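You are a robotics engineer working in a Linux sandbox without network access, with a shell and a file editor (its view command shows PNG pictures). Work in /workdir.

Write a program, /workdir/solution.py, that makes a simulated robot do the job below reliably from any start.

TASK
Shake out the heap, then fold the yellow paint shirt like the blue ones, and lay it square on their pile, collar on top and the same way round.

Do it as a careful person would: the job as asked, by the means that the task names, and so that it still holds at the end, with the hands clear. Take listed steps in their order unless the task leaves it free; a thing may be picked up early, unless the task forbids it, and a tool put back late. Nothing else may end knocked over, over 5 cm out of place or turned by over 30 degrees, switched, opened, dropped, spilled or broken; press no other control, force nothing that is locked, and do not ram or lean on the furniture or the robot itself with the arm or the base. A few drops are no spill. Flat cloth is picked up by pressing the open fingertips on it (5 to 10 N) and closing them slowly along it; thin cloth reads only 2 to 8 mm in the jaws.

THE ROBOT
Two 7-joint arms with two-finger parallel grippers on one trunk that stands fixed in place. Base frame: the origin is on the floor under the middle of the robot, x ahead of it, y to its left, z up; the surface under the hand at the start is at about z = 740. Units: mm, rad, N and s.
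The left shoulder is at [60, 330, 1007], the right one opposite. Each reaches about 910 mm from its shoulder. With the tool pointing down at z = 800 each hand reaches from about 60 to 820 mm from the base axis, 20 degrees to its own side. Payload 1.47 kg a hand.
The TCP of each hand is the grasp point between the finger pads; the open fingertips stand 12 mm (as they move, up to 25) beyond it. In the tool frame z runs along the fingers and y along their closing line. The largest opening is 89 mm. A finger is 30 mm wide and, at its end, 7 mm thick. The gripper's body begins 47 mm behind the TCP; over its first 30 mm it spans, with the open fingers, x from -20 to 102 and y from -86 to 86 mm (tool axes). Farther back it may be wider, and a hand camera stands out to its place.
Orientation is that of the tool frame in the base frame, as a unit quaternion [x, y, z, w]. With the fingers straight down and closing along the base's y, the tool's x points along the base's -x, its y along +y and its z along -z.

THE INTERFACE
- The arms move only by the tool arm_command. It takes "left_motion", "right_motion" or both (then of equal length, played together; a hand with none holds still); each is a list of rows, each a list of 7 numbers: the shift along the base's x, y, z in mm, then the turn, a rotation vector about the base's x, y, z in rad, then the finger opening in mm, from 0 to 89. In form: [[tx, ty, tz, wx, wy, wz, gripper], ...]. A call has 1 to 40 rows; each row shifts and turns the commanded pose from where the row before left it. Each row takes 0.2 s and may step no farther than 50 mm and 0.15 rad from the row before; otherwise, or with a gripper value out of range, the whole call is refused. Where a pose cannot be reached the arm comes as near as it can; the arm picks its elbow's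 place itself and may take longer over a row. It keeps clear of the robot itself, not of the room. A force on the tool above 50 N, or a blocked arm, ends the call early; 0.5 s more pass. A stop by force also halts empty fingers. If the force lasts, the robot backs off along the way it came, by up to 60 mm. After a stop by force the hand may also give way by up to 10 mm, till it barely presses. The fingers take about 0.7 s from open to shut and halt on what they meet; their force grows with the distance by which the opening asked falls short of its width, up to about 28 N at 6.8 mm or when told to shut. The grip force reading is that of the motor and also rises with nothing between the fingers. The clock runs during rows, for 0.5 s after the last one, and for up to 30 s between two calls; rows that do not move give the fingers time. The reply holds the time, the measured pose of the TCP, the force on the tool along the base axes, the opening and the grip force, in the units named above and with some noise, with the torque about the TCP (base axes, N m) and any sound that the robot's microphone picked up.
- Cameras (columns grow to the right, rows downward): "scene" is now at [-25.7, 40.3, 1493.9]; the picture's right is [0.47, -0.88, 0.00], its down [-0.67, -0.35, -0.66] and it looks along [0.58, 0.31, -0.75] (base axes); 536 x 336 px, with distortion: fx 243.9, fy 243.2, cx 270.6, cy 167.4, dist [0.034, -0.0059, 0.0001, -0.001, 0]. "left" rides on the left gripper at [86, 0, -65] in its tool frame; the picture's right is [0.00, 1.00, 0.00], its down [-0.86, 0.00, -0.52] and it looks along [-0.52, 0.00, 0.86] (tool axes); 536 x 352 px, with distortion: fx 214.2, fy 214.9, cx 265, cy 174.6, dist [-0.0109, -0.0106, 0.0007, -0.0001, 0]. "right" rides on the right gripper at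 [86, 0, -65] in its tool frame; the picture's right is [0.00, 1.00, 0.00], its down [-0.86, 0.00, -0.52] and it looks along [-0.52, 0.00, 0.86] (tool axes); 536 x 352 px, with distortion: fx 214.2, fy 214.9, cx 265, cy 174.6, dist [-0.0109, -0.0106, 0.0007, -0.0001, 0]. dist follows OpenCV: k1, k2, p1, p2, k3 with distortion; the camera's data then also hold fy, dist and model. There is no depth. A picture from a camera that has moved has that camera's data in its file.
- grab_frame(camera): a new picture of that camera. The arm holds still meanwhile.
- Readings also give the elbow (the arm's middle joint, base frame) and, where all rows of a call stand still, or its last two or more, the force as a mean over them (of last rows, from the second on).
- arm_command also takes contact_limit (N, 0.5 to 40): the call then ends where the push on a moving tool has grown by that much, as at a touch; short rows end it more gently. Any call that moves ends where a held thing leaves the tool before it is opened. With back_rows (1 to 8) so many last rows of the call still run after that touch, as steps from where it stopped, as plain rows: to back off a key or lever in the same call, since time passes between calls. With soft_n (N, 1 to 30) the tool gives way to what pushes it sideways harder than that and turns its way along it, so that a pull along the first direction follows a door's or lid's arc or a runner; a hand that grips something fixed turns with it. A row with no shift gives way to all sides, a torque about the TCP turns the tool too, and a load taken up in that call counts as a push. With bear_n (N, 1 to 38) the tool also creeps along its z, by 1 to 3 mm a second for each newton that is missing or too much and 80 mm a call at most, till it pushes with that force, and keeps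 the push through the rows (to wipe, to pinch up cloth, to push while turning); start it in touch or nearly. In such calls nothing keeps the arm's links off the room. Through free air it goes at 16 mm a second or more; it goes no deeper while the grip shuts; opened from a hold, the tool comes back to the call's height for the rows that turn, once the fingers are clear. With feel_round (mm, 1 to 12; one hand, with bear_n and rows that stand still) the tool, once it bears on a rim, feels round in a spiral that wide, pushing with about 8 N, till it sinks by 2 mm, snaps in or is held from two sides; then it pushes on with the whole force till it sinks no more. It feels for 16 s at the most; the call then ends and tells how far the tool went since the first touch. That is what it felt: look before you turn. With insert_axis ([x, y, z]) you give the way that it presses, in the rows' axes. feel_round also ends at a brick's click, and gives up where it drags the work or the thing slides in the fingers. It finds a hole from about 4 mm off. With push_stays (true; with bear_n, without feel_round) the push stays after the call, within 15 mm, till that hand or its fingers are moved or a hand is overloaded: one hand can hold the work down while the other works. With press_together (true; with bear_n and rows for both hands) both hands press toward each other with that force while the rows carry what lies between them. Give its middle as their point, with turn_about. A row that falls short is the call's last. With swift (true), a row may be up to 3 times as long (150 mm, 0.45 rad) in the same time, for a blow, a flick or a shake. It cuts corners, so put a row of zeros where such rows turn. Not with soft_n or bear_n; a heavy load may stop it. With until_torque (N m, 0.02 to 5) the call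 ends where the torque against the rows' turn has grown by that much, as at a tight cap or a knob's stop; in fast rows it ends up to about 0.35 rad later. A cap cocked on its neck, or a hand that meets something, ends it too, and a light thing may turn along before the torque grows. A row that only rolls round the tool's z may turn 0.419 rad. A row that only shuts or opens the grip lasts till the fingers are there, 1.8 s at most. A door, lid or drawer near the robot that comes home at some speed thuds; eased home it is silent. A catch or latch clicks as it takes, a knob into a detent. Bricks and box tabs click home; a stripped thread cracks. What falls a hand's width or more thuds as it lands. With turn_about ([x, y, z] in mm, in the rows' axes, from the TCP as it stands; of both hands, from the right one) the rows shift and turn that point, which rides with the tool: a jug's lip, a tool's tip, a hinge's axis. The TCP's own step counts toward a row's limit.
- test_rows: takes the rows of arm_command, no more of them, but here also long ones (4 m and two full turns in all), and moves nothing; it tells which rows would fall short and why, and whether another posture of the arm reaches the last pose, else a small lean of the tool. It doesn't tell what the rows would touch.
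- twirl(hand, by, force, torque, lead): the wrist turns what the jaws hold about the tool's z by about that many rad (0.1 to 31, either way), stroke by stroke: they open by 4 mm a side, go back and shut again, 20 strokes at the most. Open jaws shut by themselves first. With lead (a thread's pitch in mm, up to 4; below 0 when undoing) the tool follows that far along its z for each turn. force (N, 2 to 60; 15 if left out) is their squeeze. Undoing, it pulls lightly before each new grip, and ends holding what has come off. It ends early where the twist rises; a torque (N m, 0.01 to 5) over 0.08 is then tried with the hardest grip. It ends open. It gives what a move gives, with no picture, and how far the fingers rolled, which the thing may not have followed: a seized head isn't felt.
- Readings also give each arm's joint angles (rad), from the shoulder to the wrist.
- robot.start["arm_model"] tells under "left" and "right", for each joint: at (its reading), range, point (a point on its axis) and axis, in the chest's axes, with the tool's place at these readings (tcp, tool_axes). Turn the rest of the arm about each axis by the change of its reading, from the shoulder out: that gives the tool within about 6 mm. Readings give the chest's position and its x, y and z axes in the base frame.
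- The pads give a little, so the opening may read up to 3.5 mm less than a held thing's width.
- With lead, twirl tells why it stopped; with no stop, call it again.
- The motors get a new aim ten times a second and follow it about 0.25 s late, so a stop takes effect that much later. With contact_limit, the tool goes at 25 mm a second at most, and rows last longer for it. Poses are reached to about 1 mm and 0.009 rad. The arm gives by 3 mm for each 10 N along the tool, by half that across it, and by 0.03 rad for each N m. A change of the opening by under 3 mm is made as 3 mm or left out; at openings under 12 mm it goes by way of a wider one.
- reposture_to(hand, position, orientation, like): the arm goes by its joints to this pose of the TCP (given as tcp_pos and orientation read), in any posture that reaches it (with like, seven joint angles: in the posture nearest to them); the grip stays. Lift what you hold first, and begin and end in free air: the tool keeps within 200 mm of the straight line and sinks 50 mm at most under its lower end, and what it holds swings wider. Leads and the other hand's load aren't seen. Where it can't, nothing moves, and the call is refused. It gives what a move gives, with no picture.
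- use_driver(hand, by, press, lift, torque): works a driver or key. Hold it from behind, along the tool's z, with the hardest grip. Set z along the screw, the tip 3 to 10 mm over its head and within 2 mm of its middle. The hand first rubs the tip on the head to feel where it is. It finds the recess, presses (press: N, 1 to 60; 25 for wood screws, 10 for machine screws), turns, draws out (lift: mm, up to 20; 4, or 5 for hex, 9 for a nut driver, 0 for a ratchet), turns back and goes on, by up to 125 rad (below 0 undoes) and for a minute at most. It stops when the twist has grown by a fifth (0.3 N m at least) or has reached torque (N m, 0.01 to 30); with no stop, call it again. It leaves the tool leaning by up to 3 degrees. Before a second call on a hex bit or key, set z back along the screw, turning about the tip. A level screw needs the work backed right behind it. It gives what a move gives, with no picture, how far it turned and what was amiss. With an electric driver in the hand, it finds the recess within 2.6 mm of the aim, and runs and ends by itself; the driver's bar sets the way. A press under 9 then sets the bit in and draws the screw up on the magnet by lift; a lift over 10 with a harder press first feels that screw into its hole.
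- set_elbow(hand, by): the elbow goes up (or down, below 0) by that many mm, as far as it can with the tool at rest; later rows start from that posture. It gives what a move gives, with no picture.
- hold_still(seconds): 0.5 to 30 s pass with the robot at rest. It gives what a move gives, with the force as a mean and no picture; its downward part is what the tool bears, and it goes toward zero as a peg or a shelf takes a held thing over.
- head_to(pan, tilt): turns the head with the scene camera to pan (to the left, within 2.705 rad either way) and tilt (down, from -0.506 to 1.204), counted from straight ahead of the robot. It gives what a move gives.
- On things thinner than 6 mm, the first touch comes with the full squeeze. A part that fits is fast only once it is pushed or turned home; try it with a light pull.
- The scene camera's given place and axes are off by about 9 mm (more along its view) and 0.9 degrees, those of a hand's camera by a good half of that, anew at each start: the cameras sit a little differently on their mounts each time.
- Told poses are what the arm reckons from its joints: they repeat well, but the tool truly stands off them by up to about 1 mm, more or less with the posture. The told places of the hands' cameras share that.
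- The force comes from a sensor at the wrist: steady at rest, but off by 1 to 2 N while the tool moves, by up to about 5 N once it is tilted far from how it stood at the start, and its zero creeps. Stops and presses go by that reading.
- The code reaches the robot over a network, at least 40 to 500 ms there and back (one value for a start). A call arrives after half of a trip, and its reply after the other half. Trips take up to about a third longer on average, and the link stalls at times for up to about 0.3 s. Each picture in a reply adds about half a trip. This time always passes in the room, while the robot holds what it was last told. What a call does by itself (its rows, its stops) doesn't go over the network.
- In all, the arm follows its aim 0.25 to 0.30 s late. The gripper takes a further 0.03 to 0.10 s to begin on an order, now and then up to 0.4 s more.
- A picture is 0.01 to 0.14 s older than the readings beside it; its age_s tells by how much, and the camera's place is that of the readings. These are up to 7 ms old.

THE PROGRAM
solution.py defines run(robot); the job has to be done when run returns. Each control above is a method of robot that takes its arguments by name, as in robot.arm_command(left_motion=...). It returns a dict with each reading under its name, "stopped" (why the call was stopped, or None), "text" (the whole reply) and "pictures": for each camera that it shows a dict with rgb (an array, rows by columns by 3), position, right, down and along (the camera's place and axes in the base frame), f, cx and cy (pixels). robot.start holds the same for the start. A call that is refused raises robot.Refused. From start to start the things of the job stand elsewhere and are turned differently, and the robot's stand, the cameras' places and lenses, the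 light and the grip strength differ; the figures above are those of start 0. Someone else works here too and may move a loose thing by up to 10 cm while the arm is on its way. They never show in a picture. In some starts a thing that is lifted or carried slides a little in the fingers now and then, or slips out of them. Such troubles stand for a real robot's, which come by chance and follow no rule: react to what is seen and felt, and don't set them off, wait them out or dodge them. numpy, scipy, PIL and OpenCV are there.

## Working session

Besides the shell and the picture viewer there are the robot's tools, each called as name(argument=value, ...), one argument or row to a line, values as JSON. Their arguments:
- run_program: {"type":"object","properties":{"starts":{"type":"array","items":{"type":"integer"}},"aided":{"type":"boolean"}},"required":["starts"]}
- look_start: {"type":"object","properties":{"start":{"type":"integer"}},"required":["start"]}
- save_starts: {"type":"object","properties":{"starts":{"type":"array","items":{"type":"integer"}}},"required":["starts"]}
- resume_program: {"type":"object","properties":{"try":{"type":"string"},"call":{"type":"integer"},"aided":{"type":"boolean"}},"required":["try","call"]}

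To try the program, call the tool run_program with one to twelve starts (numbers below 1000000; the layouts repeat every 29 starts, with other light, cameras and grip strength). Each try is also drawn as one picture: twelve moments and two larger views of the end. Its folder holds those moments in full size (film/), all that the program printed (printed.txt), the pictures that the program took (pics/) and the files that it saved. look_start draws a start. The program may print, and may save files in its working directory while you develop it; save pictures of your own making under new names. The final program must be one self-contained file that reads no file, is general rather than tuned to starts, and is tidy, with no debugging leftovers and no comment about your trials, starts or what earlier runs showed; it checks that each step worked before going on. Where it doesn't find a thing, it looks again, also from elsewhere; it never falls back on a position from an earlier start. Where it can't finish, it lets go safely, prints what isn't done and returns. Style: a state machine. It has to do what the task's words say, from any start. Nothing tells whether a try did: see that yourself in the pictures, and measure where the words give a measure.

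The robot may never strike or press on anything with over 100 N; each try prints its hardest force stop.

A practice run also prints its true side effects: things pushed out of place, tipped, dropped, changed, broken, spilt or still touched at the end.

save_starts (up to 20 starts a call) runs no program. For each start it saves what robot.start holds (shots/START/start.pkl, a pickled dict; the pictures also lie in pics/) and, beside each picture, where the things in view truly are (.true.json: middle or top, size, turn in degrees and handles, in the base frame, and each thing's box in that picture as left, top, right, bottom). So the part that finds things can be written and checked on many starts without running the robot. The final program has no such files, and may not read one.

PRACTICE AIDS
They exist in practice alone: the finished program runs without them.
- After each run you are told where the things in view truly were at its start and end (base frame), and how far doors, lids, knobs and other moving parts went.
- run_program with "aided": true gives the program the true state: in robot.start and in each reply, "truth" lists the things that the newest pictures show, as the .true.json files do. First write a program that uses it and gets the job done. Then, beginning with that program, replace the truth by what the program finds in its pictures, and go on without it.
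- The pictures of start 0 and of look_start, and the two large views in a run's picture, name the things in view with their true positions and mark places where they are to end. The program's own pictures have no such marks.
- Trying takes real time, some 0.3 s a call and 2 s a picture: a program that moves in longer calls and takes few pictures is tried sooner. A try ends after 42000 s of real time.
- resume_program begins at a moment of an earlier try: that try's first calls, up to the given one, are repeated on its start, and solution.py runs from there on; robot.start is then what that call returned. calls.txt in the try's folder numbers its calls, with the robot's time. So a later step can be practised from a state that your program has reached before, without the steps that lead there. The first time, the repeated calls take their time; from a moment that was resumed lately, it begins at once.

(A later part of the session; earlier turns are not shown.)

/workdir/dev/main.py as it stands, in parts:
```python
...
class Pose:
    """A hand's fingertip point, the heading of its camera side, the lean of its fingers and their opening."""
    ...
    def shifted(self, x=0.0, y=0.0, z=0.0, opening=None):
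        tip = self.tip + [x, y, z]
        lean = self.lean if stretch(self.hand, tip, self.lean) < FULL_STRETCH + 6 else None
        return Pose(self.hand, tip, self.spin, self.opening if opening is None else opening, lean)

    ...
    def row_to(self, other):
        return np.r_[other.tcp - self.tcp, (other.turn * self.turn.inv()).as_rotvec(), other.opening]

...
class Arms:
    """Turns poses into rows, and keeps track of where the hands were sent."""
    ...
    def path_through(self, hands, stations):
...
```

```bash
cd /workdir && sed -n 740,1120p solution.py
```

```text
    def parking(self, y=-170.0):
        return self.arms.pose[RIGHT].to([370, y], 270, spin=rad(50), opening=GAPE)

    def look(self, xy, height):
        """Let go, park the right hand and take a picture from above a point with the left one."""
        eye = self.arms.pose[LEFT].to(np.asarray(xy) - [50, 0], height, spin=0, opening=89, lean=[rad(18), 0])
        station = (eye, self.parking(min(-170, xy[1] - 250)), 120)
        self.arms.move(*self.arms.letting_go(), station, station)
        return remounted(self.robot.grab_frame(camera=LEFT)["pictures"][LEFT], self.mount_error)

    def look_at_shirt(self, xy, height, level):
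        """Find the shirt as it lies at a level above the table; look from elsewhere too if it is not in view."""
        table = self.table
        for place, up in ((xy, height), (table.spot(260, 220), 500), (table.pile.origin + 60, 480), (table.spot(260, 370), 500)):
            self.picture = self.look(place, up)
            self.shirt = Shirt(self.picture, TABLE + level)
            if self.shirt.found:
                return self.shirt
        raise Interrupted("the shirt is not in view")

    def survey(self):
        """Find the table's edge, the pile and the heap, and learn how the camera sits."""
        for xy in ([510, 300], [440, 150], [560, 50], [400, 400]):
            picture = self.look(xy, 500)
            if not self.table:
                front = find_front_edge(picture)
                if front is None:
                    continue
                self.table = Table(front)
                self.mount_error = find_mount_error([self.robot.start["pictures"][LEFT], picture], front)
                picture = remounted(picture, self.mount_error)
            self.table.update(picture)
            if self.table.pile:
                note("table", {k: np.round(getattr(v, "origin", v)).tolist() for k, v in vars(self.table).items()})  #DEV
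                self.shirt = Shirt(picture)
                return self.shake_out if self.shirt.found else self.assess
        print("Not done: nothing was folded, since the pile or the table's edge was not found.")
        return None

    def assess(self):
        """Look at the shirt on the table and choose how to open it further."""
        former_area = self.shirt.area if self.shirt.found else 0
        shirt = self.look_at_shirt(self.table.spot(260, 220), 500, 5)
        self.table.update(self.picture)
        laid_by_side = self.lays[-1:] == [self.lay_by_side]
        self.frame, score, misfit = shirt.fit_pattern(LAID_HEADING if laid_by_side else None)
        flat, face_down = self.lies_flat(misfit), area(shirt.ink) < 400
        note("score %.2f area %.0f print %.0f heading %.0f" % (score, shirt.area, area(shirt.ink), np.degrees(self.frame.heading)), shirt=shirt, frame=self.frame)  #DEV
        if flat and face_down:
            return self.fold_far_side
        if self.lifts >= MOST_LIFTS:
            return self.give_up
        if self.arms.reading["clock"] > V.get("limit", 1e9): return self.give_up  #DEV
        if not self.lifts or self.lays.count(self.lay_by_side) >= 6 or self.lays.count(self.lay_by_ends) >= 4:
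            return self.shake_out
        self.grasps = score > (0.2 if laid_by_side else 0.26) and shirt.area > 54000 and self.choose_side()
        if self.grasps:
            return self.lay_by_side
        no_gain = self.lays[-2:] == [self.lay_by_ends] * 2 and shirt.area < 1.1 * former_area
        self.grasps = not no_gain and self.choose_ends()
        if self.grasps:
            return self.lay_by_ends
        if score > 0.35:
            tips = [self.frame.place(SLEEVE_TIP * [side, 1]) for side in (1, -1)]
            shirt.corners.sort(key=lambda corner: min(length(corner.place - tip) for tip in tips))
        return self.shake_out

    def lies_flat(self, misfit):
        """Whether the hem, the far side, the far sleeve and the collar lie as in the pattern, with the near side folded in."""
        u, v = RIM.T
        parts = (u > -70) & (v < 5), (u > 100) & (v < 225), (u > 150) & (v >= 225), (u > -60) & (v > 375)
        shares = [(misfit[part] < 20).mean() for part in parts]
        near = np.array([-self.shirt.span(self.frame, 0, level)[0] for level in (40, 130, 220, 300, 360)])
        note("shares", np.round(shares, 2), "near", np.round(near))  #DEV
        return (min(shares) > 0.7 and np.abs(near - HALF_STRIP).max() < 24 and abs(near.mean() - HALF_STRIP) < 16
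                and np.ptp(near) < 32 and abs(self.frame.heading - LAID_HEADING) < rad(20))

    # -- choosing where to take hold

    def usable(self, grasps):
        return all(map(self.table.has_room, grasps)) and hands_clear(*[grasp.pose for grasp in grasps])

    def choose_side(self):
        """The sleeve and the hem corner of one side, for the left and the right hand."""
        shirt, frame, choices = self.shirt, self.frame, []
        for side in (1, -1):
            mirror = np.array([side, 1])
            hem, tip = frame.place(HEM_CORNER * mirror), frame.place(SLEEVE_TIP * mirror)
            hem_seen, tip_seen = shirt.nearest_edge(hem), shirt.nearest_edge(tip)
            hem_off, tip_off = length(hem_seen - hem), length(tip_seen - tip)
            hem_seen = next((c.place for c in shirt.corners if length(c.place - hem) < hem_off + 25), hem_seen)
            at = {RIGHT: hem_seen + frame.place(HEM_GRIP * mirror) - hem, LEFT: tip_seen + frame.place(SLEEVE_GRIP * mirror) - tip}
            ends = [c for c in shirt.corners if length(c.place - tip) < 90 and side * frame.local(c.place)[0] > 180]
            if tip_off > 22 and ends:
                at[LEFT], tip_off = max(ends, key=lambda c: side * frame.local(c.place)[0]).inside(30), min(tip_off, 45)
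            if hem_off > 120 or tip_off > 50:
                continue
            turn, ways = wrap(rad(80) - frame.heading), ((16, -side * frame.u), (22, None), (36, None))
            tilts = {LEFT: 0, RIGHT: 15 if abs(frame.heading) < rad(45) else 0}  # clear of the left forearm
            grasps = [self.table.first_with_room(
                plan_grasp(hand, shirt.nearest_inside(at[hand], depth + self.extra_depth), frame.heading, inward, turn, tilts[hand])
                for depth, inward in ways) for hand in HANDS]
            if self.usable(grasps):
                choices.append((hem_off + 2 * tip_off + 60 * (side < 0), grasps))
        return min(choices, key=lambda choice: choice[0])[1] if choices else None

    def choose_corner(self, hand, corner, turn=0.0):
        return self.table.first_with_room(
            plan_grasp(hand, corner.inside(depth + self.extra_depth), heading_of(corner.inward), turn=turn) for depth in (22, 38))

    def choose_ends(self):
        """The two corners that lie farthest apart, where the hands can take them."""
        choices = []
        for left in self.shirt.corners[:7]:
            for right in self.shirt.corners[:7]:
                apart = left.place - right.place
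                if length(apart) < 380:
                    continue
                turn = wrap(rad(75) - heading_of(apart))
                grasps = [self.choose_corner(LEFT, left, turn), self.choose_corner(RIGHT, right, turn)]
                if self.usable(grasps):
                    choices.append((length(apart) - 300 * (left.bluntness + right.bluntness) - 30 * abs(turn), grasps))
        return max(choices, key=lambda choice: choice[0])[1] if choices else None

    # -- opening the shirt

    def shake_out(self):
        """Take the shirt by a corner that lies on the free table."""
        for corner in self.shirt.corners:
            grasp = self.choose_corner(LEFT, corner)
            if grasp:
                self.arms.pinch(grasp)
                return self.shake
        return self.pick_up

    def pick_up(self):
        """Take the shirt from wherever else it lies, such as the pile."""
        front = self.table.front
        place = np.clip(points(self.shirt.mask).mean(0), [front + 100, -150], [front + 450, 700])
        shirt = self.look_at_shirt(place, 420, PILE_HEIGHT)
        spot = shirt.nearest_inside(shirt.edge[np.argmax(shirt.edge.sum(1))], 45)
        grasp = spot[0] > front + 20 and plan_grasp(LEFT, spot, bearing(LEFT, spot))
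        if not grasp:
            return self.give_up
        self.arms.pinch(grasp, feel=True)
        return self.shake

    def shake(self):
        """Lift the shirt with the left hand, shake it and draw it out along the table."""
        self.lifts, self.lays = self.lifts + 1, []
        hand = self.arms.pose[LEFT]
        tail = self.table.spot(130, 5)
        head = tail + 450 * unit(min(rad(75), self.table.steepest(tail, 450, 125)))
        high = hand.to(tail + [40, 20], 595, spin=rad(10), lean=[rad(40), 0])
        self.arms.move((hand.shifted(z=120), 120), *shaking([high], 2))
        self.arms.require_hold(LEFT)
        self.arms.move((high.to(tail, 480, lean=[rad(25), 0]), 65), (high.to((tail + head) / 2, 245), 65), (high.to(head, 22), 65))
        return self.assess

    def hold_up(self, pair, span, slack):
        """Lift the cloth with both hands and draw it taut between them; gives the span."""
        lifted, high = raised([self.arms.pose[hand] for hand in HANDS], 110), pair(span)
        stations = [(*lifted, 110)]
        for share in (0.25, 0.5, 0.75):
            left, right = (a.toward(b, share) for a, b in zip(lifted, high))
            apart = left.tip - right.tip
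            widen = max(min(span, 300) / length(apart) - 1, 0)
            stations.append((left.shifted(*apart * widen), right, 110))
        self.arms.move(*stations, (*high, 110), (*high, 110))
        self.arms.require_hold(*HANDS)
        self.arms.move((*pair(span + slack), 6), contact_limit=2)
        self.arms.require_hold(*HANDS)
        note("span", self.arms.line_of_hands()[1], scene=True)  #DEV
        return self.arms.line_of_hands()[1] - 8

    def lay_by_ends(self):
        """Stretch the shirt between two far corners, shake it and draw it down toward the robot."""
        self.arms.pinch(*self.grasps)
        self.lifts, self.lays = self.lifts + 1, self.lays + [self.lay_by_ends]
        held, (line, span) = dict(self.arms.pose), self.arms.line_of_hands()
        end = self.table.spot(np.clip(350 - self.table.front, 40, 60), 0)
        end += np.array([-15, 25]) * (self.lays.count(self.lay_by_ends) % 2 == 0)  # a second lay goes elsewhere
        heading = min(rad(np.arange(78, 61, -2)),  # so that the right hand can reach the far hem afterwards
                      key=lambda a: max(length(Frame(end, a).place(285, 125) - SHOULDER[RIGHT][:2]), 800))

        def pair(right, height, span):
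            ends = {RIGHT: right, LEFT: right + span * unit(heading)}
            return [held[hand].to(ends[hand], height, held[hand].spin + heading - line) for hand in HANDS]

        start = end + min(265, far_limit(end[1] - 50) - end[0]) * unit(heading - np.pi / 2)
        span = self.hold_up(lambda d: pair(start - [50, 0] + (240 - d / 2) * unit(heading), 350, d), span - 10, max(40, 540 - span))
        heading = min(heading, self.table.steepest(end, span, 60))
        self.arms.move(*shaking(pair(start, 350, span), 1), (*pair(start, 300, span), 60),
                       (*pair(0.4 * start + 0.6 * end, 135, span), 55), (*pair(end, 18, span), 50))
        return self.assess

    def lay_by_side(self):
        """Hang the shirt by one side, lay it flat toward the robot and fold the held side in."""
        self.arms.pinch(*self.grasps)
        self.lifts, self.lays = self.lifts + 1, self.lays + [self.lay_by_side]
        held, (_, span) = dict(self.arms.pose), self.arms.line_of_hands()
        goal = Frame([max(self.table.front + 135, 385), self.table.fold_from], LAID_HEADING)

        def pair(right, left, span):
            """Each hand by its u and its height, a span apart."""
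            across, up = np.subtract(left, right)
            along = np.sqrt(max(span ** 2 - across ** 2 - up ** 2, 100 ** 2))
            turn = goal.heading - self.frame.heading - (np.arctan2(across, along) if right[0] > -50 else 0)
            return [held[LEFT].to(goal.place(left[0], HEM_GRIP[1] + along), left[1], held[LEFT].spin + turn),
                    held[RIGHT].to(goal.place(right[0], HEM_GRIP[1]), right[1], held[RIGHT].spin + turn)]

        far = min(far_limit(goal.origin[1] + HEM_GRIP[1]) - goal.origin[0], 235)
        span = max(span - 10, 285)
        span = self.hold_up(lambda d: pair((far - 20, 430), (far + 60, 520), d), span, max(30, 350 - span))
        high = pair((far, 425), (far + 115, 515), span)
        down = [((far - 25, 275), (far - 40, 342)), ((45, 205), (0, 268)), ((-55, 118), (-112, 187)), ((-111, 42), (-184, 102))]
        self.arms.move(*shaking(high, 1), (*high, 100), (*pair((far, 380), (far + 105, 470), span), 50),
                       *[(*pair(right, left, span), 55) for right, left in down])
        self.arms.require_hold(*HANDS)
        reach, line = {LEFT: SLEEVE_GRIP[0], RIGHT: HEM_GRIP[0]}, {LEFT: HALF_STRIP + 18, RIGHT: HALF_STRIP - 5}
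        self.arms.move(*flap_stations(lambda right, left: pair(right, left, span - 8), -1, reach, line)[1:])
        return self.assess

    # -- folding

    def fold_far_side(self):
        """Fold the far side in, making up for half of what the near side is off."""
        frame, shirt = self.frame, self.shirt
        hem = np.array([shirt.span(frame, 0, 25)[1], shirt.span(frame, 1, 110)[0]])
        tip = frame.local(shirt.nearest_edge(frame.place(SLEEVE_TIP)))
        grip = {RIGHT: hem + HEM_GRIP - HEM_CORNER + self.extra_depth * np.array([-0.6, 0.6]),
                LEFT: tip + SLEEVE_GRIP - SLEEVE_TIP - [0.6 * self.extra_depth, 0]}
        grasps = [plan_grasp(hand, frame.place(grip[hand]), frame.heading, -frame.u) for hand in HANDS]
        if not all(grasps):
            return self.shake_out
        self.arms.pinch(*grasps)
        held = dict(self.arms.pose)

        def pair(right, left):
            return [held[h].to(frame.place(u, grip[h][1]), height) for h, (u, height) in ((LEFT, left), (RIGHT, right))]

        line = {hand: HALF_STRIP + (HALF_STRIP + shirt.span(frame, 0, level)[0]) / 2 + allowance
                for hand, level, allowance in ((LEFT, 330, 7), (RIGHT, 30, -12))}
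        self.arms.move(*flap_stations(pair, 1, {hand: grip[hand][0] for hand in HANDS}, line))
        return self.fold_in_half

    def fold_in_half(self):
        """Draw the strip toward the pile by its hem, and lay the hem over onto the collar half."""
        shirt = self.look_at_shirt(self.frame.place(0, 210), 380, 10)
        box = shirt.box(self.frame.heading)
        note("strip %.0f x %.0f bulge %.0f fill %.2f" % box[1:], np.round([shirt.span(box.frame, 0, v) for v in (30, 120, 210, 300, 370)]).tolist(), shirt=shirt)  #DEV
        if abs(box.width - 2 * HALF_STRIP) > 19 or not 395 < box.length < 440 or box.bulge > 28 or box.fill < 0.92:
            print(f"The strip is untidy: {box.width:.0f} x {box.length:.0f} mm, {box.bulge:.0f} mm sticking out.")
            return self.start_over
        frame = self.frame = box.frame
        across, grip, fold = frame.heading - np.pi / 2, 24 + self.extra_depth / 2, NECK_POINT[1] - 5 - PARCEL[1]
        sides = shirt.span(frame, 0, grip)
        pair = Pair(frame.place(np.mean(sides), grip), across, max(np.ptp(sides) / 2 - 24, 58), frame.v, GAPE, rad(3))
        self.arms.pinch(*pair.grasps)
        fold_at = self.table.fold_from - frame.origin[1]
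        radius = fold - 5 - grip
        start = fold_at - 5 - radius
        stations = [(*pair.at(frame.place(0, v), across, height), 40) for v, height in ((15, 45), (-25, 75), (start + 6, 75))]
        stations += [(*pair.at(frame.place(0, start + radius * (1 - np.cos(t))), across,
                               8 + 0.88 * radius * np.sin(t) + 8 * t, rad(22) * np.sin(t)), 46)
                     for t in rad(np.arange(45, 181, 15))]
        self.arms.move(*stations)
        self.frame = Frame(frame.place(0, fold_at), frame.heading)
        return self.stack

    def stack(self):
        """Lift the folded shirt by the corners of its fold and lay it on the pile, which turns it face up."""
        shirt = self.look_at_shirt(self.frame.place(40, 20), 420, 14)
        pile = self.table.pile = find_pile(self.picture) or self.table.pile
        box = shirt.box(self.frame.heading)
        note("parcel %.0f x %.0f bulge %.0f fill %.2f" % box[1:], box.frame.origin.round(), "%.0f" % np.degrees(box.frame.heading), "pile", pile.origin.round(), "%.0f" % np.degrees(pile.heading), shirt=shirt)  #DEV
        if (np.abs([box.width, box.length] - PARCEL) > [20, 24]).any() or box.bulge > 14 or box.fill < 0.88:
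            print(f"The folded shirt is untidy: {box.width:.0f} x {box.length:.0f} mm, {box.bulge:.0f} mm sticking out.")
            return self.start_over
        frame = self.frame = box.frame
        across, goal = frame.heading - np.pi / 2, pile.heading + np.pi / 2
        grip = np.mean([shirt.span(frame, 1, u)[0] for u in (-70, 70)]) + 26 + self.extra_depth / 2
        sides = shirt.span(frame, 0, grip)
        pair = Pair(frame.place(np.mean(sides), grip), across, max(np.ptp(sides) / 2 - 22, 58), frame.v, 52, rad(5))
        self.arms.pinch(*pair.grasps)
        lifted = frame.place(0, grip + 50)
        self.arms.move((*pair.at(frame.place(0, grip + 10), across, 60), 40), (*pair.at(lifted, across, 155, rad(22)), 40),
                       (*pair.at((lifted + pile.origin + [0, 200]) / 2, (across + goal) / 2, PILE_HEIGHT + 250, rad(15)), 40))
        self.arms.require_hold(*HANDS)
        note("hanging", scene=True)  #DEV
        path = [(125, 250)] * 6 + [(118, 205), (80, 165), (14, 110), (-64, 48), (-96, 16)]  # the swing dies down first
        self.arms.move(*[(*pair.at(pile.place(0, v), goal, PILE_HEIGHT + height), 35) for v, height in path])
        note("laid", scene=True)  #DEV
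        return self.inspect

    def inspect(self):
        """Measure the shirt on the pile."""
        pile = self.table.pile
        shirt = self.look_at_shirt(pile.origin, 380, PILE_HEIGHT + 12)
        box, outline = shirt.box(pile.heading), pile.local(shirt.edge)
        edges_off = np.abs(np.r_[outline.min(0) + FOLDED / 2, outline.max(0) - FOLDED / 2]).max()
        askew = abs(np.degrees(box.frame.heading - pile.heading))
        blue_showing = area(morph(shirt.view.blue & ~shirt.mask, cv2.MORPH_OPEN, 8))
        face_up = area(shirt.ink) > 3000 and abs(box.frame.local(points(hull_of(shirt.ink)).mean(0))[0]) < 18
        note("stacked %.0f x %.0f bulge %.0f fill %.2f" % box[1:], "edges", np.r_[outline.min(0) + FOLDED / 2, outline.max(0) - FOLDED / 2].round(), "askew %.0f blue %.0f ink %.0f" % (askew, blue_showing, area(shirt.ink)), face_up, shirt=shirt, scene=True)  #DEV
        print(f"On the pile: {box.width:.0f} x {box.length:.0f} mm, edges within {edges_off:.0f} mm, {box.bulge:.0f} mm sticking out.")
        neat = (np.abs([box.width, box.length] - FOLDED) < 19).all() and box.bulge < 10 and box.fill > 0.89
        if V.get("extra"): V["extra"](self, globals())  #DEV
        if V.pop("again", 0): V["limit"] = self.arms.reading["clock"] + 25; return self.start_over  #DEV
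        if neat and face_up and edges_off < 19 and askew < 6 and blue_showing < 3500:
            print("Done.")
            return None
        return self.start_over

    # -- when a step fails

    def start_over(self):
        if self.arms.reading["clock"] > V.get("limit", 1e9): return self.give_up  #DEV
        return self.shake_out if self.lifts <= MOST_LIFTS - 4 else self.give_up

    def set_down(self):
        """Lower cloth that still hangs from a hand onto the free table."""
        holding = [hand for hand in HANDS if self.arms.holds(hand) and self.arms.pose[hand].height > 90]
        if not holding:
            return
        left, right = self.arms.pose[LEFT], self.arms.pose[RIGHT]
        if LEFT in holding:
            keeper, other, away = left, right, self.parking()
            over, down = self.table.spot(200, 110), [0, 200]
        else:
            keeper, other = right, left
            away = left.to(self.table.spot(260, 500), max(left.height, 300), opening=GAPE)
            over, down = self.table.spot(170, 90), [-40, -30]
        opened = other.shifted(opening=GAPE)
        self.arms.move((opened, 48), (opened, 48), (opened.shifted(y=70 if other is left else -70, z=50), 70), (away, 100))
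        self.arms.move((keeper.shifted(z=max(300 - keeper.height, 0)), 70), (keeper.to(over, 500), 70), (keeper.to(over + down, 60), 55))

    def recover(self):
        self.set_down()
        return self.resume

    def give_up(self):
        print("Not done: the yellow shirt does not lie neatly folded and square on the pile.")
        self.set_down()
        self.arms.move(*self.arms.letting_go())
        return None


def run(robot):
    import sys; sys.path.insert(0, "/workdir/dev"); import devlog  #DEV
    robot = devlog.attach(robot, globals())  #DEV
    Job(robot).run()
    devlog.finish()  #DEV
```

```bash
cd /workdir && cat dev/devlog.py && cat dev/variants.py && cat dev/dry.py && ls runs | tr '\n' ' ' && sed -n 1,60p dev/kin.py
```

```text
import json,time,sys,traceback,pickle
import numpy as np, cv2
S={}
def which_start(st):
    import os,re
    m=re.search(r'start(\d+)',os.getcwd()); return int(m.group(1)) if m else -1
def out(*a):
    with open('detail.txt','a') as f: print(*a,file=f)
def shirt_truth(r):
    for t in r.get('truth') or []:
        if 'yellow' in t['name']: return t
def draw(G,shirt,frame=None,truth=None,crop=(150,850,-230,800)):
    im=shirt.view.rgb[:,:,::-1].copy()
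    cv2.drawContours(im,[G['contour'](shirt.mask)],-1,(0,0,255),1)
    if frame is not None: cv2.polylines(im,[np.round(G['to_cell'](frame.place(G['PATTERN']))*8).astype(np.int32)],True,(255,0,0),1,cv2.LINE_AA,3)
    if truth:
        for p in truth['own_corners']+[truth['neck']]: cv2.circle(im,tuple(np.round(G['to_cell'](p[:2])).astype(int).tolist()),2,(255,0,255),-1)
    (c0,r0),(c1,r1)=G['to_cell']([[crop[0],crop[2]],[crop[1],crop[3]]]).astype(int)
    return im[r0:r1,c0:c1][::-1,::-1].copy()
class Logged:
    def __init__(s,robot): s._r=robot; s.start=robot.start; s.Refused=robot.Refused; s.n=0; s.t0=time.time(); s.truth=shirt_truth(robot.start); s.clock=0
    def __getattr__(s,name):
        f=getattr(s._r,name)
        def call(**kw):
            r=f(**kw); s.n+=1; s.truth=shirt_truth(r) or s.truth
            if 'clock' in r:
                s.clock=r['clock']; who=[h for h in('left','right') if h+'_motion' in kw]
                out(f"[{s.n}] {sys._getframe(2).f_code.co_name} real {time.time()-s.t0:.0f} clock {r['clock']} rows {len(kw[who[0]+'_motion']) if who else 0} {(r['stopped'] or '')[:60]}")
                for h in who: out('     ',h[0],r[h+'_tcp_pos'],'F',r[h+'_wrist_force'],'w',r[h+'_width'],r[h+'_grip_force'],'q',np.round(r[h+'_joint angles'],2).tolist())
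                t=s.truth
                if t: out('      own',np.array(t['own_corners']).astype(int).tolist(),'neck',t['neck'],'open',t['lies_open'],'top',t['top_z'])
            return r
        return call
def attach(robot,G):
    r=Logged(robot); S.update(r=r,k=0,seq=[])
    try:
        import importlib,variants; importlib.reload(variants); variants.choose(which_start(robot.start),G['V'],robot)
    except ImportError: pass
    out('V',G['V'])
    def note(*a,shirt=None,frame=None,scene=False):
        if shirt is not None:
            S['k']+=1; cv2.imwrite(f"top_{S['k']:02d}.png",draw(G,shirt,frame,r.truth))
            pickle.dump(r.truth,open(f"truth_{S['k']:02d}.pkl",'wb'))
        if scene and G['V'].get('scene',1): cv2.imwrite(f"scene_{r.n:03d}.png",r.grab_frame(camera='scene')['pictures']['scene']['rgb'][:,:,::-1])
        out('##',f"<{S['k']}>" if shirt is not None else '',*a)
        if len(a)==1 and ' ' not in a[0] and a[0]!='assess': S['seq'].append(a[0])
    G['note']=note
    return r
def finish(): print(' '.join(S['seq']))
import numpy as np,pickle
B={101:0,104:4,94:9,110:0,113:4,88:9,111:0,96:4,95:9,102:0,105:4,107:9}
PAT={101,104,95,102}
def extra(J,G):
    V=G['V']; pile=J.table.pile; n=V['n']=V.get('n',0)+1; V['limit']=0
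    def views(tag):
        P=[J.look(pile.origin+[0,dy],h) for dy,h in ((190,300),(60,270),(-30,270))]
        pickle.dump(P,open(f'stereo_{tag}.pkl','wb')); G['note']('views',tag)
    views('a')
    if V['start'] in PAT:
        L=J.arms.pose['left']
        for u,v in ((-45,-85),(45,-85),(0,25)):
            at=lambda h:L.to(pile.place(u,v),42+h,spin=0,opening=0)
            J.arms.move((at(70),100),(at(30),30)); J.arms.move((at(-5),10),contact_limit=8); J.arms.move((at(70),30))
        views('b')
def choose(s,V,robot):
    V.update(limit=215,start=s,brush=B.get(s,0),extra=extra)
"""Dry run of single states on a kinematic stand-in, with recorded pictures."""
import sys,glob,json,time,pickle; sys.path[:0]=['/workdir/dev','/workdir']
import numpy as np
from scipy.spatial.transform import Rotation as Rot
from geo import load_pic
from kin import Arm
import solution as S
H=('left','right')
def cloud(a,q,g):
    p,R,P,A=a.fk(q); pts=[]
    for z,y,r in((17,g/2+3,9),(-10,g/2+8,15),(-40,g/2+16,18),(-62,g/2+24,18)):
        for sg in(-1,1):
            for x in(-6,6): pts.append((*(p+R@[x,sg*y,z]),r))
    for z in(-75,-105,-135):
        for y in(-22,22): pts.append((*(p+R@[0,y,z]),34))
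    pts.append((*(p+R@[87,0,-66]),19)); pts.append((*(p+R@[62,0,-95]),10))
    for z in(-70,-105): pts.append((*(p+R@[-52,0,z]),20))
    for z in(-170,-210,-250): pts.append((*(p+R@[0,0,z]),46))
    for i,j,r in((3,4,50),(4,5,46),(5,6,50)):
        for t in np.linspace(0,1,5): pts.append((*(P[i]+(P[j]-P[i])*t),r))
    return np.array(pts)
def relax(a,q,h):
    t,Q,P,A=a.fk(q); J=np.vstack([np.cross(A,t-P).T/300,A.T]); n=np.linalg.svd(J)[2][-1]
    want=np.zeros(7); want[2]=(0 if h=='left' else 0.25)-q[2]; want[4]=-0.5*q[4]
    return q+np.clip(0.4*(n@want),-.08,.08)*n
class Fake:
    class Refused(Exception): pass
    def __init__(s,start,pics):
        s.start=pickle.load(open(f'/workdir/shots/{start}/start.pkl','rb')); s.pics=pics; s.tag=''
        th=sum([json.load(open(f'/workdir/shots/{start}/pics/000_{c}.true.json'))['things'] for c in('scene','left','right')],[])
        P=max([t for t in th if 'folded' in t['name']],key=lambda t:t['centre'][2]); s.pile=S.Frame(P['centre'][:2],np.radians(P['yaw']+90))
        c=[t for t in th if 'yellow' in t['name']][0]['centre']; s.front=250+round((c[0]-525)/50)*50; s.dy=round((c[1]-420)/50)*50
        B=[t for t in th if 'basket' in t['name']]; s.basket=np.array(B[0]['centre'][:2] if B else [s.front+490,s.dy+15])
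        s.a={h:Arm(s.start['arm_model'][h]) for h in H}; s.q={h:s.a[h].at.copy() for h in H}; s.clock=0; s.g={h:89 for h in H}; s.gap=1e9; s.j7={h:[9,-9] for h in H}; s.bad=[]
    def reply(s):
        r={'clock':round(s.clock,1),'stopped':None,'text':'','pictures':{}}
        for h in H:
            p,R,_,_=s.a[h].fk(s.q[h]); r[h+'_tcp_pos']=p.round(1).tolist(); r[h+'_orientation']=Rot.from_matrix(R).as_quat().tolist()
            r[h+'_wrist_force']=[0,0,0]; r[h+'_width']=max(4,s.g[h]); r[h+'_grip_force']=0; r[h+'_joint angles']=s.q[h].tolist()
        return r
    def arm_command(s,left_motion=None,right_motion=None,**kw):
        M={h:m for h,m in zip(H,(left_motion,right_motion)) if m is not None}; n=len(list(M.values())[0]); assert n<=40 and all(len(m)==n for m in M.values())
        k=3 if kw.get('swift') else 1
        assert not(k==3 and kw.get('bear_n'))
        T={h:list(s.a[h].fk(s.q[h])[:2]) for h in M}; who=sys._getframe(2).f_code.co_name
        for i in range(n):
            for h in M:
                row=M[h][i]; assert np.linalg.norm(row[:3])<=50*k and np.linalg.norm(row[3:6])<=.15*k and 0<=row[6]<=89,row
                T[h][0]=T[h][0]+row[:3]; T[h][1]=Rot.from_rotvec(row[3:6]).as_matrix()@T[h][1]; q0=s.q[h]
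                s.q[h],e,w=s.a[h].ik(relax(s.a[h],q0,h),*T[h]); s.g[h]=row[6]; P=s.a[h].fk(s.q[h])[2]
                s.j7[h]=[min(s.j7[h][0],s.q[h][6]),max(s.j7[h][1],s.q[h][6])]
                if e>3 or w>.03 or np.abs(s.q[h]-q0).max()>.4*k or P[3:,2].min()<810: s.bad.append(f"{who} {h} row{i}/{n} {T[h][0].round()} e{e:.0f} w{w:.2f} q{s.q[h].round(2)} jump{np.abs(s.q[h]-q0).max():.2f}")
            a,b=[cloud(s.a[h],s.q[h],s.g[h]) for h in H]
            for h,c in zip(H,(a,b)):
                t=c[:29]; own=(np.hypot(t[:,0]-60,t[:,1]-S.SHOULDER[h][1])-t[:,3]-75)[t[:,2]<1130]
                if len(own) and own.min()<10: s.bad.append(f'{who} {h} near own base {own.min():.0f} row{i}/{n} q{s.q[h].round(2)}')
                low=t[16:]; low=low[low[:,2]-low[:,3]<S.TABLE+92]
                if s.basket is not None and len(low) and (np.abs(low[:,:2]-s.basket)<low[:,3:]+[155,135]).all(1).any(): s.bad.append(f'{who} {h} BASKET row{i}/{n}')
                if len(low) and (low[:,2]-low[:,3]).min()<S.TABLE+12: s.bad.append(f'{who} {h} TABLE row{i}/{n}')
                if s.pile is not None and len(low) and ((np.abs(s.pile.local(low[:,:2]))<low[:,3:]+[95,115]).all(1)&(low[:,2]-low[:,3]<S.TABLE+S.PILE_HEIGHT+6)).any(): s.bad.append(f'{who} {h} PILE row{i}/{n}')
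            D=(np.linalg.norm(a[:,None,:3]-b[None,:,:3],axis=2)-a[:,None,3]-b[None,:,3]); d=D.min()
            if d<s.gap: ij=np.unravel_index(D.argmin(),D.shape); s.gap=d; s.where=f'{who}:{i}/{n}:L{ij[0]}R{ij[1]}'; s.at=[s.a[h].fk(s.q[h])[0].round() for h in H]
        s.clock+=n*.2+.8
        return s.reply()
    def grab_frame(s,camera):
        s.clock+=.35; return {'pictures':{camera:s.pics[0]}}
    def report(s,tag):
        print(tag,'clock %.0f gap %.0f(%s)'%(s.clock,s.gap,s.where),{h:np.round(s.j7[h],1).tolist() for h in H},s.at if s.gap<40 else '','bad',len(s.bad))
        for b in s.bad[:1]+s.bad[1:][-1:]: print('      ',b)
        s.bad=[]; s.gap=1e9; s.clock=0; s.j7={h:[9,-9] for h in H}
if __name__=='__main__':
    run=sys.argv[1]
    for st in map(int,sys.argv[2:]):
        pics=[load_pic(f) for f in sorted(glob.glob(f'/workdir/runs/{run}_start{st}/pics/*left.png'))[1:]]
        F=Fake(st%29,pics[:1]); J=S.Job(F); nxt=J.survey(); nxt(); F.report(f'{st} first')
        for k,p in enumerate(pics[1:]):
            F.pics=[p]; J.lifts=1
            try:
                nxt=J.assess(); name=nxt.__name__; nxt()
            except S.Interrupted as e: name='interrupted '+str(e)
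            F.report(f'{st}:{k+2} {name}')
002_start1 004_start0 005_start0 005_start2 005_start24 005_start6 006_start0 006_start1 006_start11 006_start13 006_start17 006_start2 006_start24 006_start3 006_start4 006_start6 006_start7 006_start9 007_start0 007_start1 007_start11 007_start13 007_start14 007_start17 007_start24 007_start3 007_start4 007_start6 007_start7 007_start9 008_start0 008_start1 008_start11 008_start13 008_start14 008_start17 008_start24 008_start3 008_start4 008_start6 008_start7 008_start9 009_start34 009_start38 009_start39 009_start41 009_start43 009_start45 009_start48 009_start51 009_start52 009_start53 009_start55 009_start57 010_start30 010_start50 010_start54 010_start56 010_start63 010_start67 010_start72 010_start74 010_start80 010_start81 010_start82 010_start84 011_start101 011_start102 011_start104 011_start105 011_start107 011_start110 011_start111 011_start113 011_start88 011_start94 011_start95 011_start96 012_start113 import numpy as np, pickle
from scipy.spatial.transform import Rotation as Rot
def rodr(a,t):
    K=np.array([[0,-a[2],a[1]],[a[2],0,-a[0]],[-a[1],a[0],0]]); return np.eye(3)+np.sin(t)*K+(1-np.cos(t))*K@K
class Arm:
    def __init__(s,m,chest=(0,0,1007.)):
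        s.at=np.array(m['at']); s.rng=np.array(m['range']); s.pt=np.array(m['point'])+chest
        s.ax=np.array(m['axis']); s.ax/=np.linalg.norm(s.ax,axis=1)[:,None]
        s.tcp=np.array(m['tcp'])+chest; s.R0=Rot.from_matrix(np.array(m['tool_axes']).T).as_matrix()
    def fk(s,q):
        R=np.eye(3); t=np.zeros(3); P=[];A=[]
        for i in range(7):
            P.append(R@s.pt[i]+t); A.append(R@s.ax[i])
            Q=rodr(s.ax[i],q[i]-s.at[i]); t=R@(s.pt[i]-Q@s.pt[i])+t; R=R@Q
        return R@s.tcp+t,R@s.R0,np.array(P),np.array(A)
    def ik(s,q,p,R,n=30):
        q=np.array(q,float)
        for _ in range(n):
            t,Q,P,A=s.fk(q)
            e=np.r_[(p-t)/300,Rot.from_matrix(R@Q.T).as_rotvec()]
            if np.abs(e).max()<1e-3: break
            J=np.vstack([np.cross(A,t-P).T/300,A.T])
            for _ in range(3):
                d=J.T@np.linalg.solve(J@J.T+2e-3*np.eye(6),e)
                hit=((q+d<s.rng[:,0])&(q<=s.rng[:,0]+1e-6))|((q+d>s.rng[:,1])&(q>=s.rng[:,1]-1e-6))
                if not hit.any(): break
                J[:,hit]=0
            d*=min(1,0.3/max(np.abs(d).max(),1e-9))
            q=np.clip(q+d,s.rng[:,0],s.rng[:,1])
        t,Q,P,A=s.fk(q)
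        return q,np.linalg.norm(p-t),np.linalg.norm(Rot.from_matrix(R@Q.T).as_rotvec())
def tool(yaw,tilt=0,roll=0):
    """fingers down, leaned by tilt toward heading yaw; camera on the heading side; then roll about z"""
    return (Rot.from_euler('z',yaw)*Rot.from_euler('y',-tilt)*Rot.from_euler('x',np.pi)*Rot.from_euler('z',roll)).as_matrix()
def arms(s=0):
    d=pickle.load(open(f'/workdir/shots/{s}/start.pkl','rb'))
    return {h:Arm(d['arm_model'][h]) for h in('left','right')},d
if __name__=='__main__':
    A,d=arms()
    print(tool(0,0.3).round(2))
    for h,sg in(('right',-1),('left',1)):
        a=A[h]
        for z in (755,850,1000,1200,1400):
            out=[]
            for tilt in (0,20,35,50,70,90,110):
                ok=[]
                q=np.array([0,0,0,1.5,0,1.3,0.])
                for r in list(range(500,1050,10)):
                    q,e,w=a.ik(q,np.array([60+r,330*sg,z]),tool(0,np.radians(tilt)),60)
                    if e<1 and w<.01: ok.append(r)
                q=np.array([0,0,0,1.5,0,1.3,0.])
                for r in list(range(500,100,-10)):
                    q,e,w=a.ik(q,np.array([60+r,330*sg,z]),tool(0,np.radians(tilt)),60)
                    if e<1 and w<.01: ok.append(r)
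                out.append((tilt,min(ok),max(ok)) if ok else (tilt,))
            print(h,z,out)
```

```bash
cd /workdir && tail -32 runs/011_start113/detail.txt | cut -c1-210; echo ----; ls runs/012_start113; cat runs/012_start113/printed.txt | cut -c1-600 | head -30
```

```text
      l [521.9, 301.1, 769.7] F [0.2, -0.1, 0.4] w 46.0 0.0 q [1.93, -1.22, -1.71, 2.15, -1.34, 1.27, 1.34]
      r [247.9, 273.0, 772.7] F [-0.3, -0.3, 0.4] w 46.8 0.1 q [0.42, 1.67, 1.66, 1.63, -1.92, 1.67, 1.55]
      own [[376, 398, 742], [213, 255, 742], [530, 307, 741], [416, 707, 756]] neck [524.0, 560.0, 742.0] open 0.6 top 776.0
[72] pinch real 5197 clock 201.6 rows 9 
      l [514.9, 318.7, 767.2] F [1.0, -0.9, 6.9] w 3.2 28.0 q [1.87, -1.21, -1.71, 2.2, -1.35, 1.25, 1.32]
      r [241.8, 293.0, 769.3] F [0.2, -0.9, 5.8] w 3.2 27.8 q [0.48, 1.66, 1.65, 1.54, -1.92, 1.64, 1.54]
      own [[377, 395, 742], [223, 265, 746], [530, 325, 741], [415, 706, 755]] neck [525.0, 555.0, 742.0] open 0.58 top 775.0
[73] hold_up real 5265 clock 205.1 rows 10 
      l [612.1, 546.2, 1279.1] F [0.5, -0.4, -0.7] w 3.2 27.8 q [1.93, -0.7, -1.35, 0.99, -1.06, 1.7, 1.27]
      r [524.2, 279.7, 1184.0] F [0.1, -0.9, 0.9] w 3.2 28.0 q [0.33, 1.23, 2.0, 1.01, -1.86, 1.39, 0.14]
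      own [[554, 282, 910], [535, 253, 1151], [629, 565, 1261], [599, 539, 798]] neck [646.0, 627.0, 1030.0] open 0.13 top 1277.0
[74] hold_up real 5302 clock 207.1 rows 12 stopped in row 6 (right hand): the force on the tool changed
      l [613.4, 569.5, 1279.6] F [0.1, -1.6, -1.4] w 3.2 28.0 q [1.9, -0.71, -1.36, 1.0, -1.08, 1.66, 1.26]
      r [524.3, 280.4, 1185.6] F [0.0, 0.8, 1.7] w 3.2 28.1 q [0.34, 1.22, 1.99, 0.99, -1.85, 1.39, 0.09]
      own [[550, 301, 909], [537, 254, 1153], [630, 589, 1263], [565, 524, 808]] neck [642.0, 620.0, 1028.0] open 0.13 top 1278.0
##  span 307.4664140651114
[76] lay_by_side real 5413 clock 212.2 rows 20 
      l [211.2, 588.1, 866.4] F [0.4, -0.6, -0.2] w 3.2 27.8 q [0.36, -1.51, -1.19, 2.66, -1.21, 1.68, 1.45]
      r [274.9, 302.1, 805.9] F [0.3, 1.2, 0.3] w 3.2 27.6 q [0.6, 1.59, 1.74, 1.16, -1.66, 1.71, 0.21]
      own [[499, 274, 742], [288, 263, 793], [213, 606, 840], [598, 529, 741]] neck [390.0, 654.0, 743.0] open 0.78 top 863.0
[77] lay_by_side real 5480 clock 216.7 rows 14 
      l [438.9, 582.2, 783.8] F [0.3, 0.1, 0.5] w 30.0 0.0 q [1.24, -1.36, -1.6, 2.18, -1.42, 1.43, 1.8]
      r [354.9, 298.8, 781.9] F [0.0, 0.1, 0.3] w 30.5 0.2 q [0.62, 1.6, 1.7, 0.94, -1.67, 1.66, 0.01]
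      own [[501, 273, 742], [358, 254, 746], [428, 592, 753], [598, 529, 741]] neck [391.0, 655.0, 743.0] open 0.65 top 769.0
##  assess
[78] look real 5493 clock 219.3 rows 9 
      l [398.0, 506.9, 1262.5] F [0.2, -0.1, -0.2] w 88.8 0.1 q [1.41, -1.06, -0.6, 1.55, -0.96, 2.09, 0.34]
      r [370.0, -170.2, 1034.2] F [0.2, -0.1, 0.1] w 44.5 0.1 q [-0.7, 1.59, 2.38, 2.13, -1.09, 2.25, 0.71]
      own [[501, 273, 742], [358, 254, 746], [428, 592, 754], [598, 529, 741]] neck [391.0, 655.0, 743.0] open 0.65 top 769.0
##  shares [0.53 0.65 0.96 1.  ] near [65. 69. 70. 76. 82.]
## <12> score 0.41 area 95632 print 0 heading 86
##  give_up
----
calls.txt
dbg_0.png
dbg_1.png
film
film.png
pics
printed.txt
solution.py
left [433. 444. 773.] -4.0 [-16.   1.] [124.9, 590.1, 1137.0]
right [317. 448. 771.] -4.0 [33. 23.] [134.0, -48.0, 1069.0]
[[0.0, 0.0, 0.0, 0.0, 0.0, 0.0, 30.0], [0.0, 0.0, 0.0, 0.0, 0.0, 0.0, 30.0], [0.0, 0.0, 40.0, 0.0, 0.0, 0.0, 44.0], [0.0, -35.0, 45.0, 0.0, 0.0, 0.0, 44.0], [0.0, -35.0, 45.0, 0.0, 0.0, 0.0, 44.0], [12.81, -108.03, 23.8, -0.17, 0.05, 0.15, 46.0]]
TEST right hand would fall short: row 3, 4, 5 (row 3: the arm would meet the other arm; short by 35.0 mm and 0.0 rad; another posture of the arm reaches the last pose)
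KEYS ['stopped', 'text', 'clock', 'chest position', 'chest axes', 'head pan, tilt', 'truth', 'pictures']
MOVE  ... .1]
right hand out of reach, approached as far as the arm can: row 3 (row 3: the arm would meet the other arm; short by 35.0 mm and 0.0 rad)
left joints allow a turn about the tool's z of: [2.618, -1.92]
right joints allow a turn about the tool's z of: [1.047, -5.061]
chest position: [-0.1, -0.1, 1007.1]
chest axes: [[1.0, 0.0, 0.0], [0.0, 1.0, 0.0], [0.0, 0.0, 1.0]]
head pan, tilt: [0.642, 0.853]
```

```bash
cd /workdir && grep -n "^\[4[0-6]\]" -A2 runs/011_start113/detail.txt | cut -c1-200; sed -n 40,48p runs/011_start113/calls.txt | cut -c1-200; cat dev/post.py
```

```text
143:[40] pinch real 2692 clock 118.0 rows 7 
144-      l [428.0, 248.3, 778.2] F [0.4, 0.0, 0.7] w 45.5 0.0 q [2.3, -0.5, -2.07, 2.29, -0.52, 0.98, 0.56]
145-      r [297.1, 258.0, 779.3] F [-0.6, -0.1, -0.1] w 46.8 0.1 q [1.08, 0.73, 0.25, 1.62, -0.76, 0.8, 1.85]
--
147:[41] pinch real 2800 clock 120.5 rows 9 
148-      l [428.0, 269.0, 772.3] F [1.3, -0.9, 5.6] w 2.8 27.3 q [2.26, -0.5, -2.08, 2.31, -0.56, 0.96, 0.53]
149-      r [305.2, 280.1, 770.5] F [-0.2, -2.0, 7.1] w 6.5 4.9 q [1.1, 0.82, 0.23, 1.5, -0.75, 0.83, 1.84]
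--
151:[42] fold_in_half real 3013 clock 126.4 rows 22 
152-      l [439.9, 443.5, 796.3] F [0.0, -0.1, 1.2] w 2.8 27.4 q [1.62, -1.09, -1.66, 2.16, -1.07, 1.5, 0.46]
153-      r [304.2, 439.1, 789.3] F [-0.7, -0.8, 0.5] w 2.8 28.1 q [1.3, 1.18, 0.1, 0.91, -0.9, 0.68, 1.99]
--
156:[43] look real 3102 clock 128.6 rows 11 
157-      l [440.3, 442.7, 836.7] F [0.3, -0.1, 0.6] w 43.5 0.0 q [1.59, -1.04, -1.58, 2.14, -0.99, 1.55, 0.43]
158-      r [304.9, 439.7, 794.7] F [-0.5, -0.8, 0.8] w 43.5 0.0 q [1.3, 1.18, 0.1, 0.91, -0.9, 0.68, 1.98]
--
163:[45] pinch real 3187 clock 130.7 rows 5 stopped in row 3 (left hand): the force on the tool passed i
164-      l [366.5, 385.0, 851.6] F [1.6, 1.8, 0.1] w 46.8 0.0 q [1.36, -1.29, -1.31, 2.5, -1.09, 1.64, 0.98]
165-      own [[403, 487, 754], [364, 473, 756], [420, 426, 744], [326, 376, 758]] neck [369.0, 490.0, 742.0] open 0.26 top 787.0
--
169:[46] look real 3286 clock 133.1 rows 9 
170-      l [367.1, 384.0, 864.0] F [3.2, -1.0, 7.9] w 43.5 0.1 q [1.37, -1.28, -1.27, 2.48, -1.06, 1.66, 0.97]
171-      r [303.5, 439.7, 829.5] F [-3.7, 0.5, -6.7] w 43.5 0.0 q [0.88, 1.69, 1.78, 0.95, -2.44, 1.42, 1.9]
40 118.0 s arm_command
41 120.5 s arm_command
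42 126.4 s arm_command
43 128.6 s arm_command
44 128.8 s grab_frame
45 130.7 s arm_command
46 133.1 s arm_command
47 133.3 s grab_frame
48 134.8 s arm_command
import sys,re,numpy as np
for d in sys.argv[1:]:
    L=open(d+'/detail.txt').read().split('\n'); o={'l':[],'r':[]}
    for i,l in enumerate(L):
        if re.match(r'\[\d+\] look',l):
            for k in (1,2):
                m=re.match(r' +([lr]) .* q (\[.*\])',L[i+k])
                if m: q=eval(m.group(2)); o[m.group(1)].append('%.1f'%q[2])
    print(d.split('start')[-1],'L3:',' '.join(o['l']),' R3:',' '.join(o['r']))
```

```bash
cd /workdir && cat > solution.py <<'EOF'
import sys; sys.path.insert(0,'/workdir/dev')
import numpy as np, re, time
import main as S
def run(robot):
    A=S.Arms(robot); L,R=A.pose['left'],A.pose['right']
    L.opening=R.opening=0
    def test(tag,*stations):
        hands=[h for h in S.HANDS if any(p.hand==h for *ps,_ in stations for p in ps)]
        path=A.path_through(hands,stations)
        m={h+'_motion':[a[h].row_to(b[h]).tolist() for a,b in zip(path,path[1:])] for h in hands}
        r=robot.test_rows(**m); t=r['text']
        print(tag,len(path)-1,'|',re.sub(r'(the arm |would |another posture.*| and [\d.]+ rad)','',t)[:110].replace('\n',' '))
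    Lu=L.shifted(z=40,opening=44); Lc=L.shifted(z=130,opening=44)
    def Rm(dx,dy,dz,lean=None):
        p=R.shifted(dx,dy,dz,opening=44)
        return p if lean is None else S.Pose('right',p.tip,p.spin,44,np.radians(lean))
    test('Ronly up20',(Rm(0,0,20),20))
    test('Ronly up40',(Rm(0,0,40),20))
    test('both up',(Lu,Rm(0,0,40),48))
    test('both y-17',(Lu,Rm(0,-17,40),48),(Lc,Rm(0,-100,130),100))
    test('both y-30',(Lu,Rm(0,-30,35),48),(Lc,Rm(0,-130,110),100))
    test('axis',(Lu,Rm(-24,-17,36),48),(Lc,Rm(-24,-100,130),100))
    test('lean25',(Lu,Rm(0,-10,40,(25,23)),48),(Lc,Rm(0,-100,130,(20,20)),100))
    test('lean18',(L.shifted(15,0,40,opening=44),Rm(0,-10,40,(20,23)),48),(L.shifted(60,0,130),Rm(20,-100,130,(10,20)),100))
    test('Lfirst',(Lu,48),(L.shifted(60,0,130),100),(Rm(0,0,40),48),(Rm(0,-70,130),100))
    test('Lfirst2',(Lu,48),(L.shifted(60,0,130),100),(Rm(0,-10,40,(22,23)),48),(Rm(20,-100,130,(10,20)),100))
EOF
```

```text
(no output)
```

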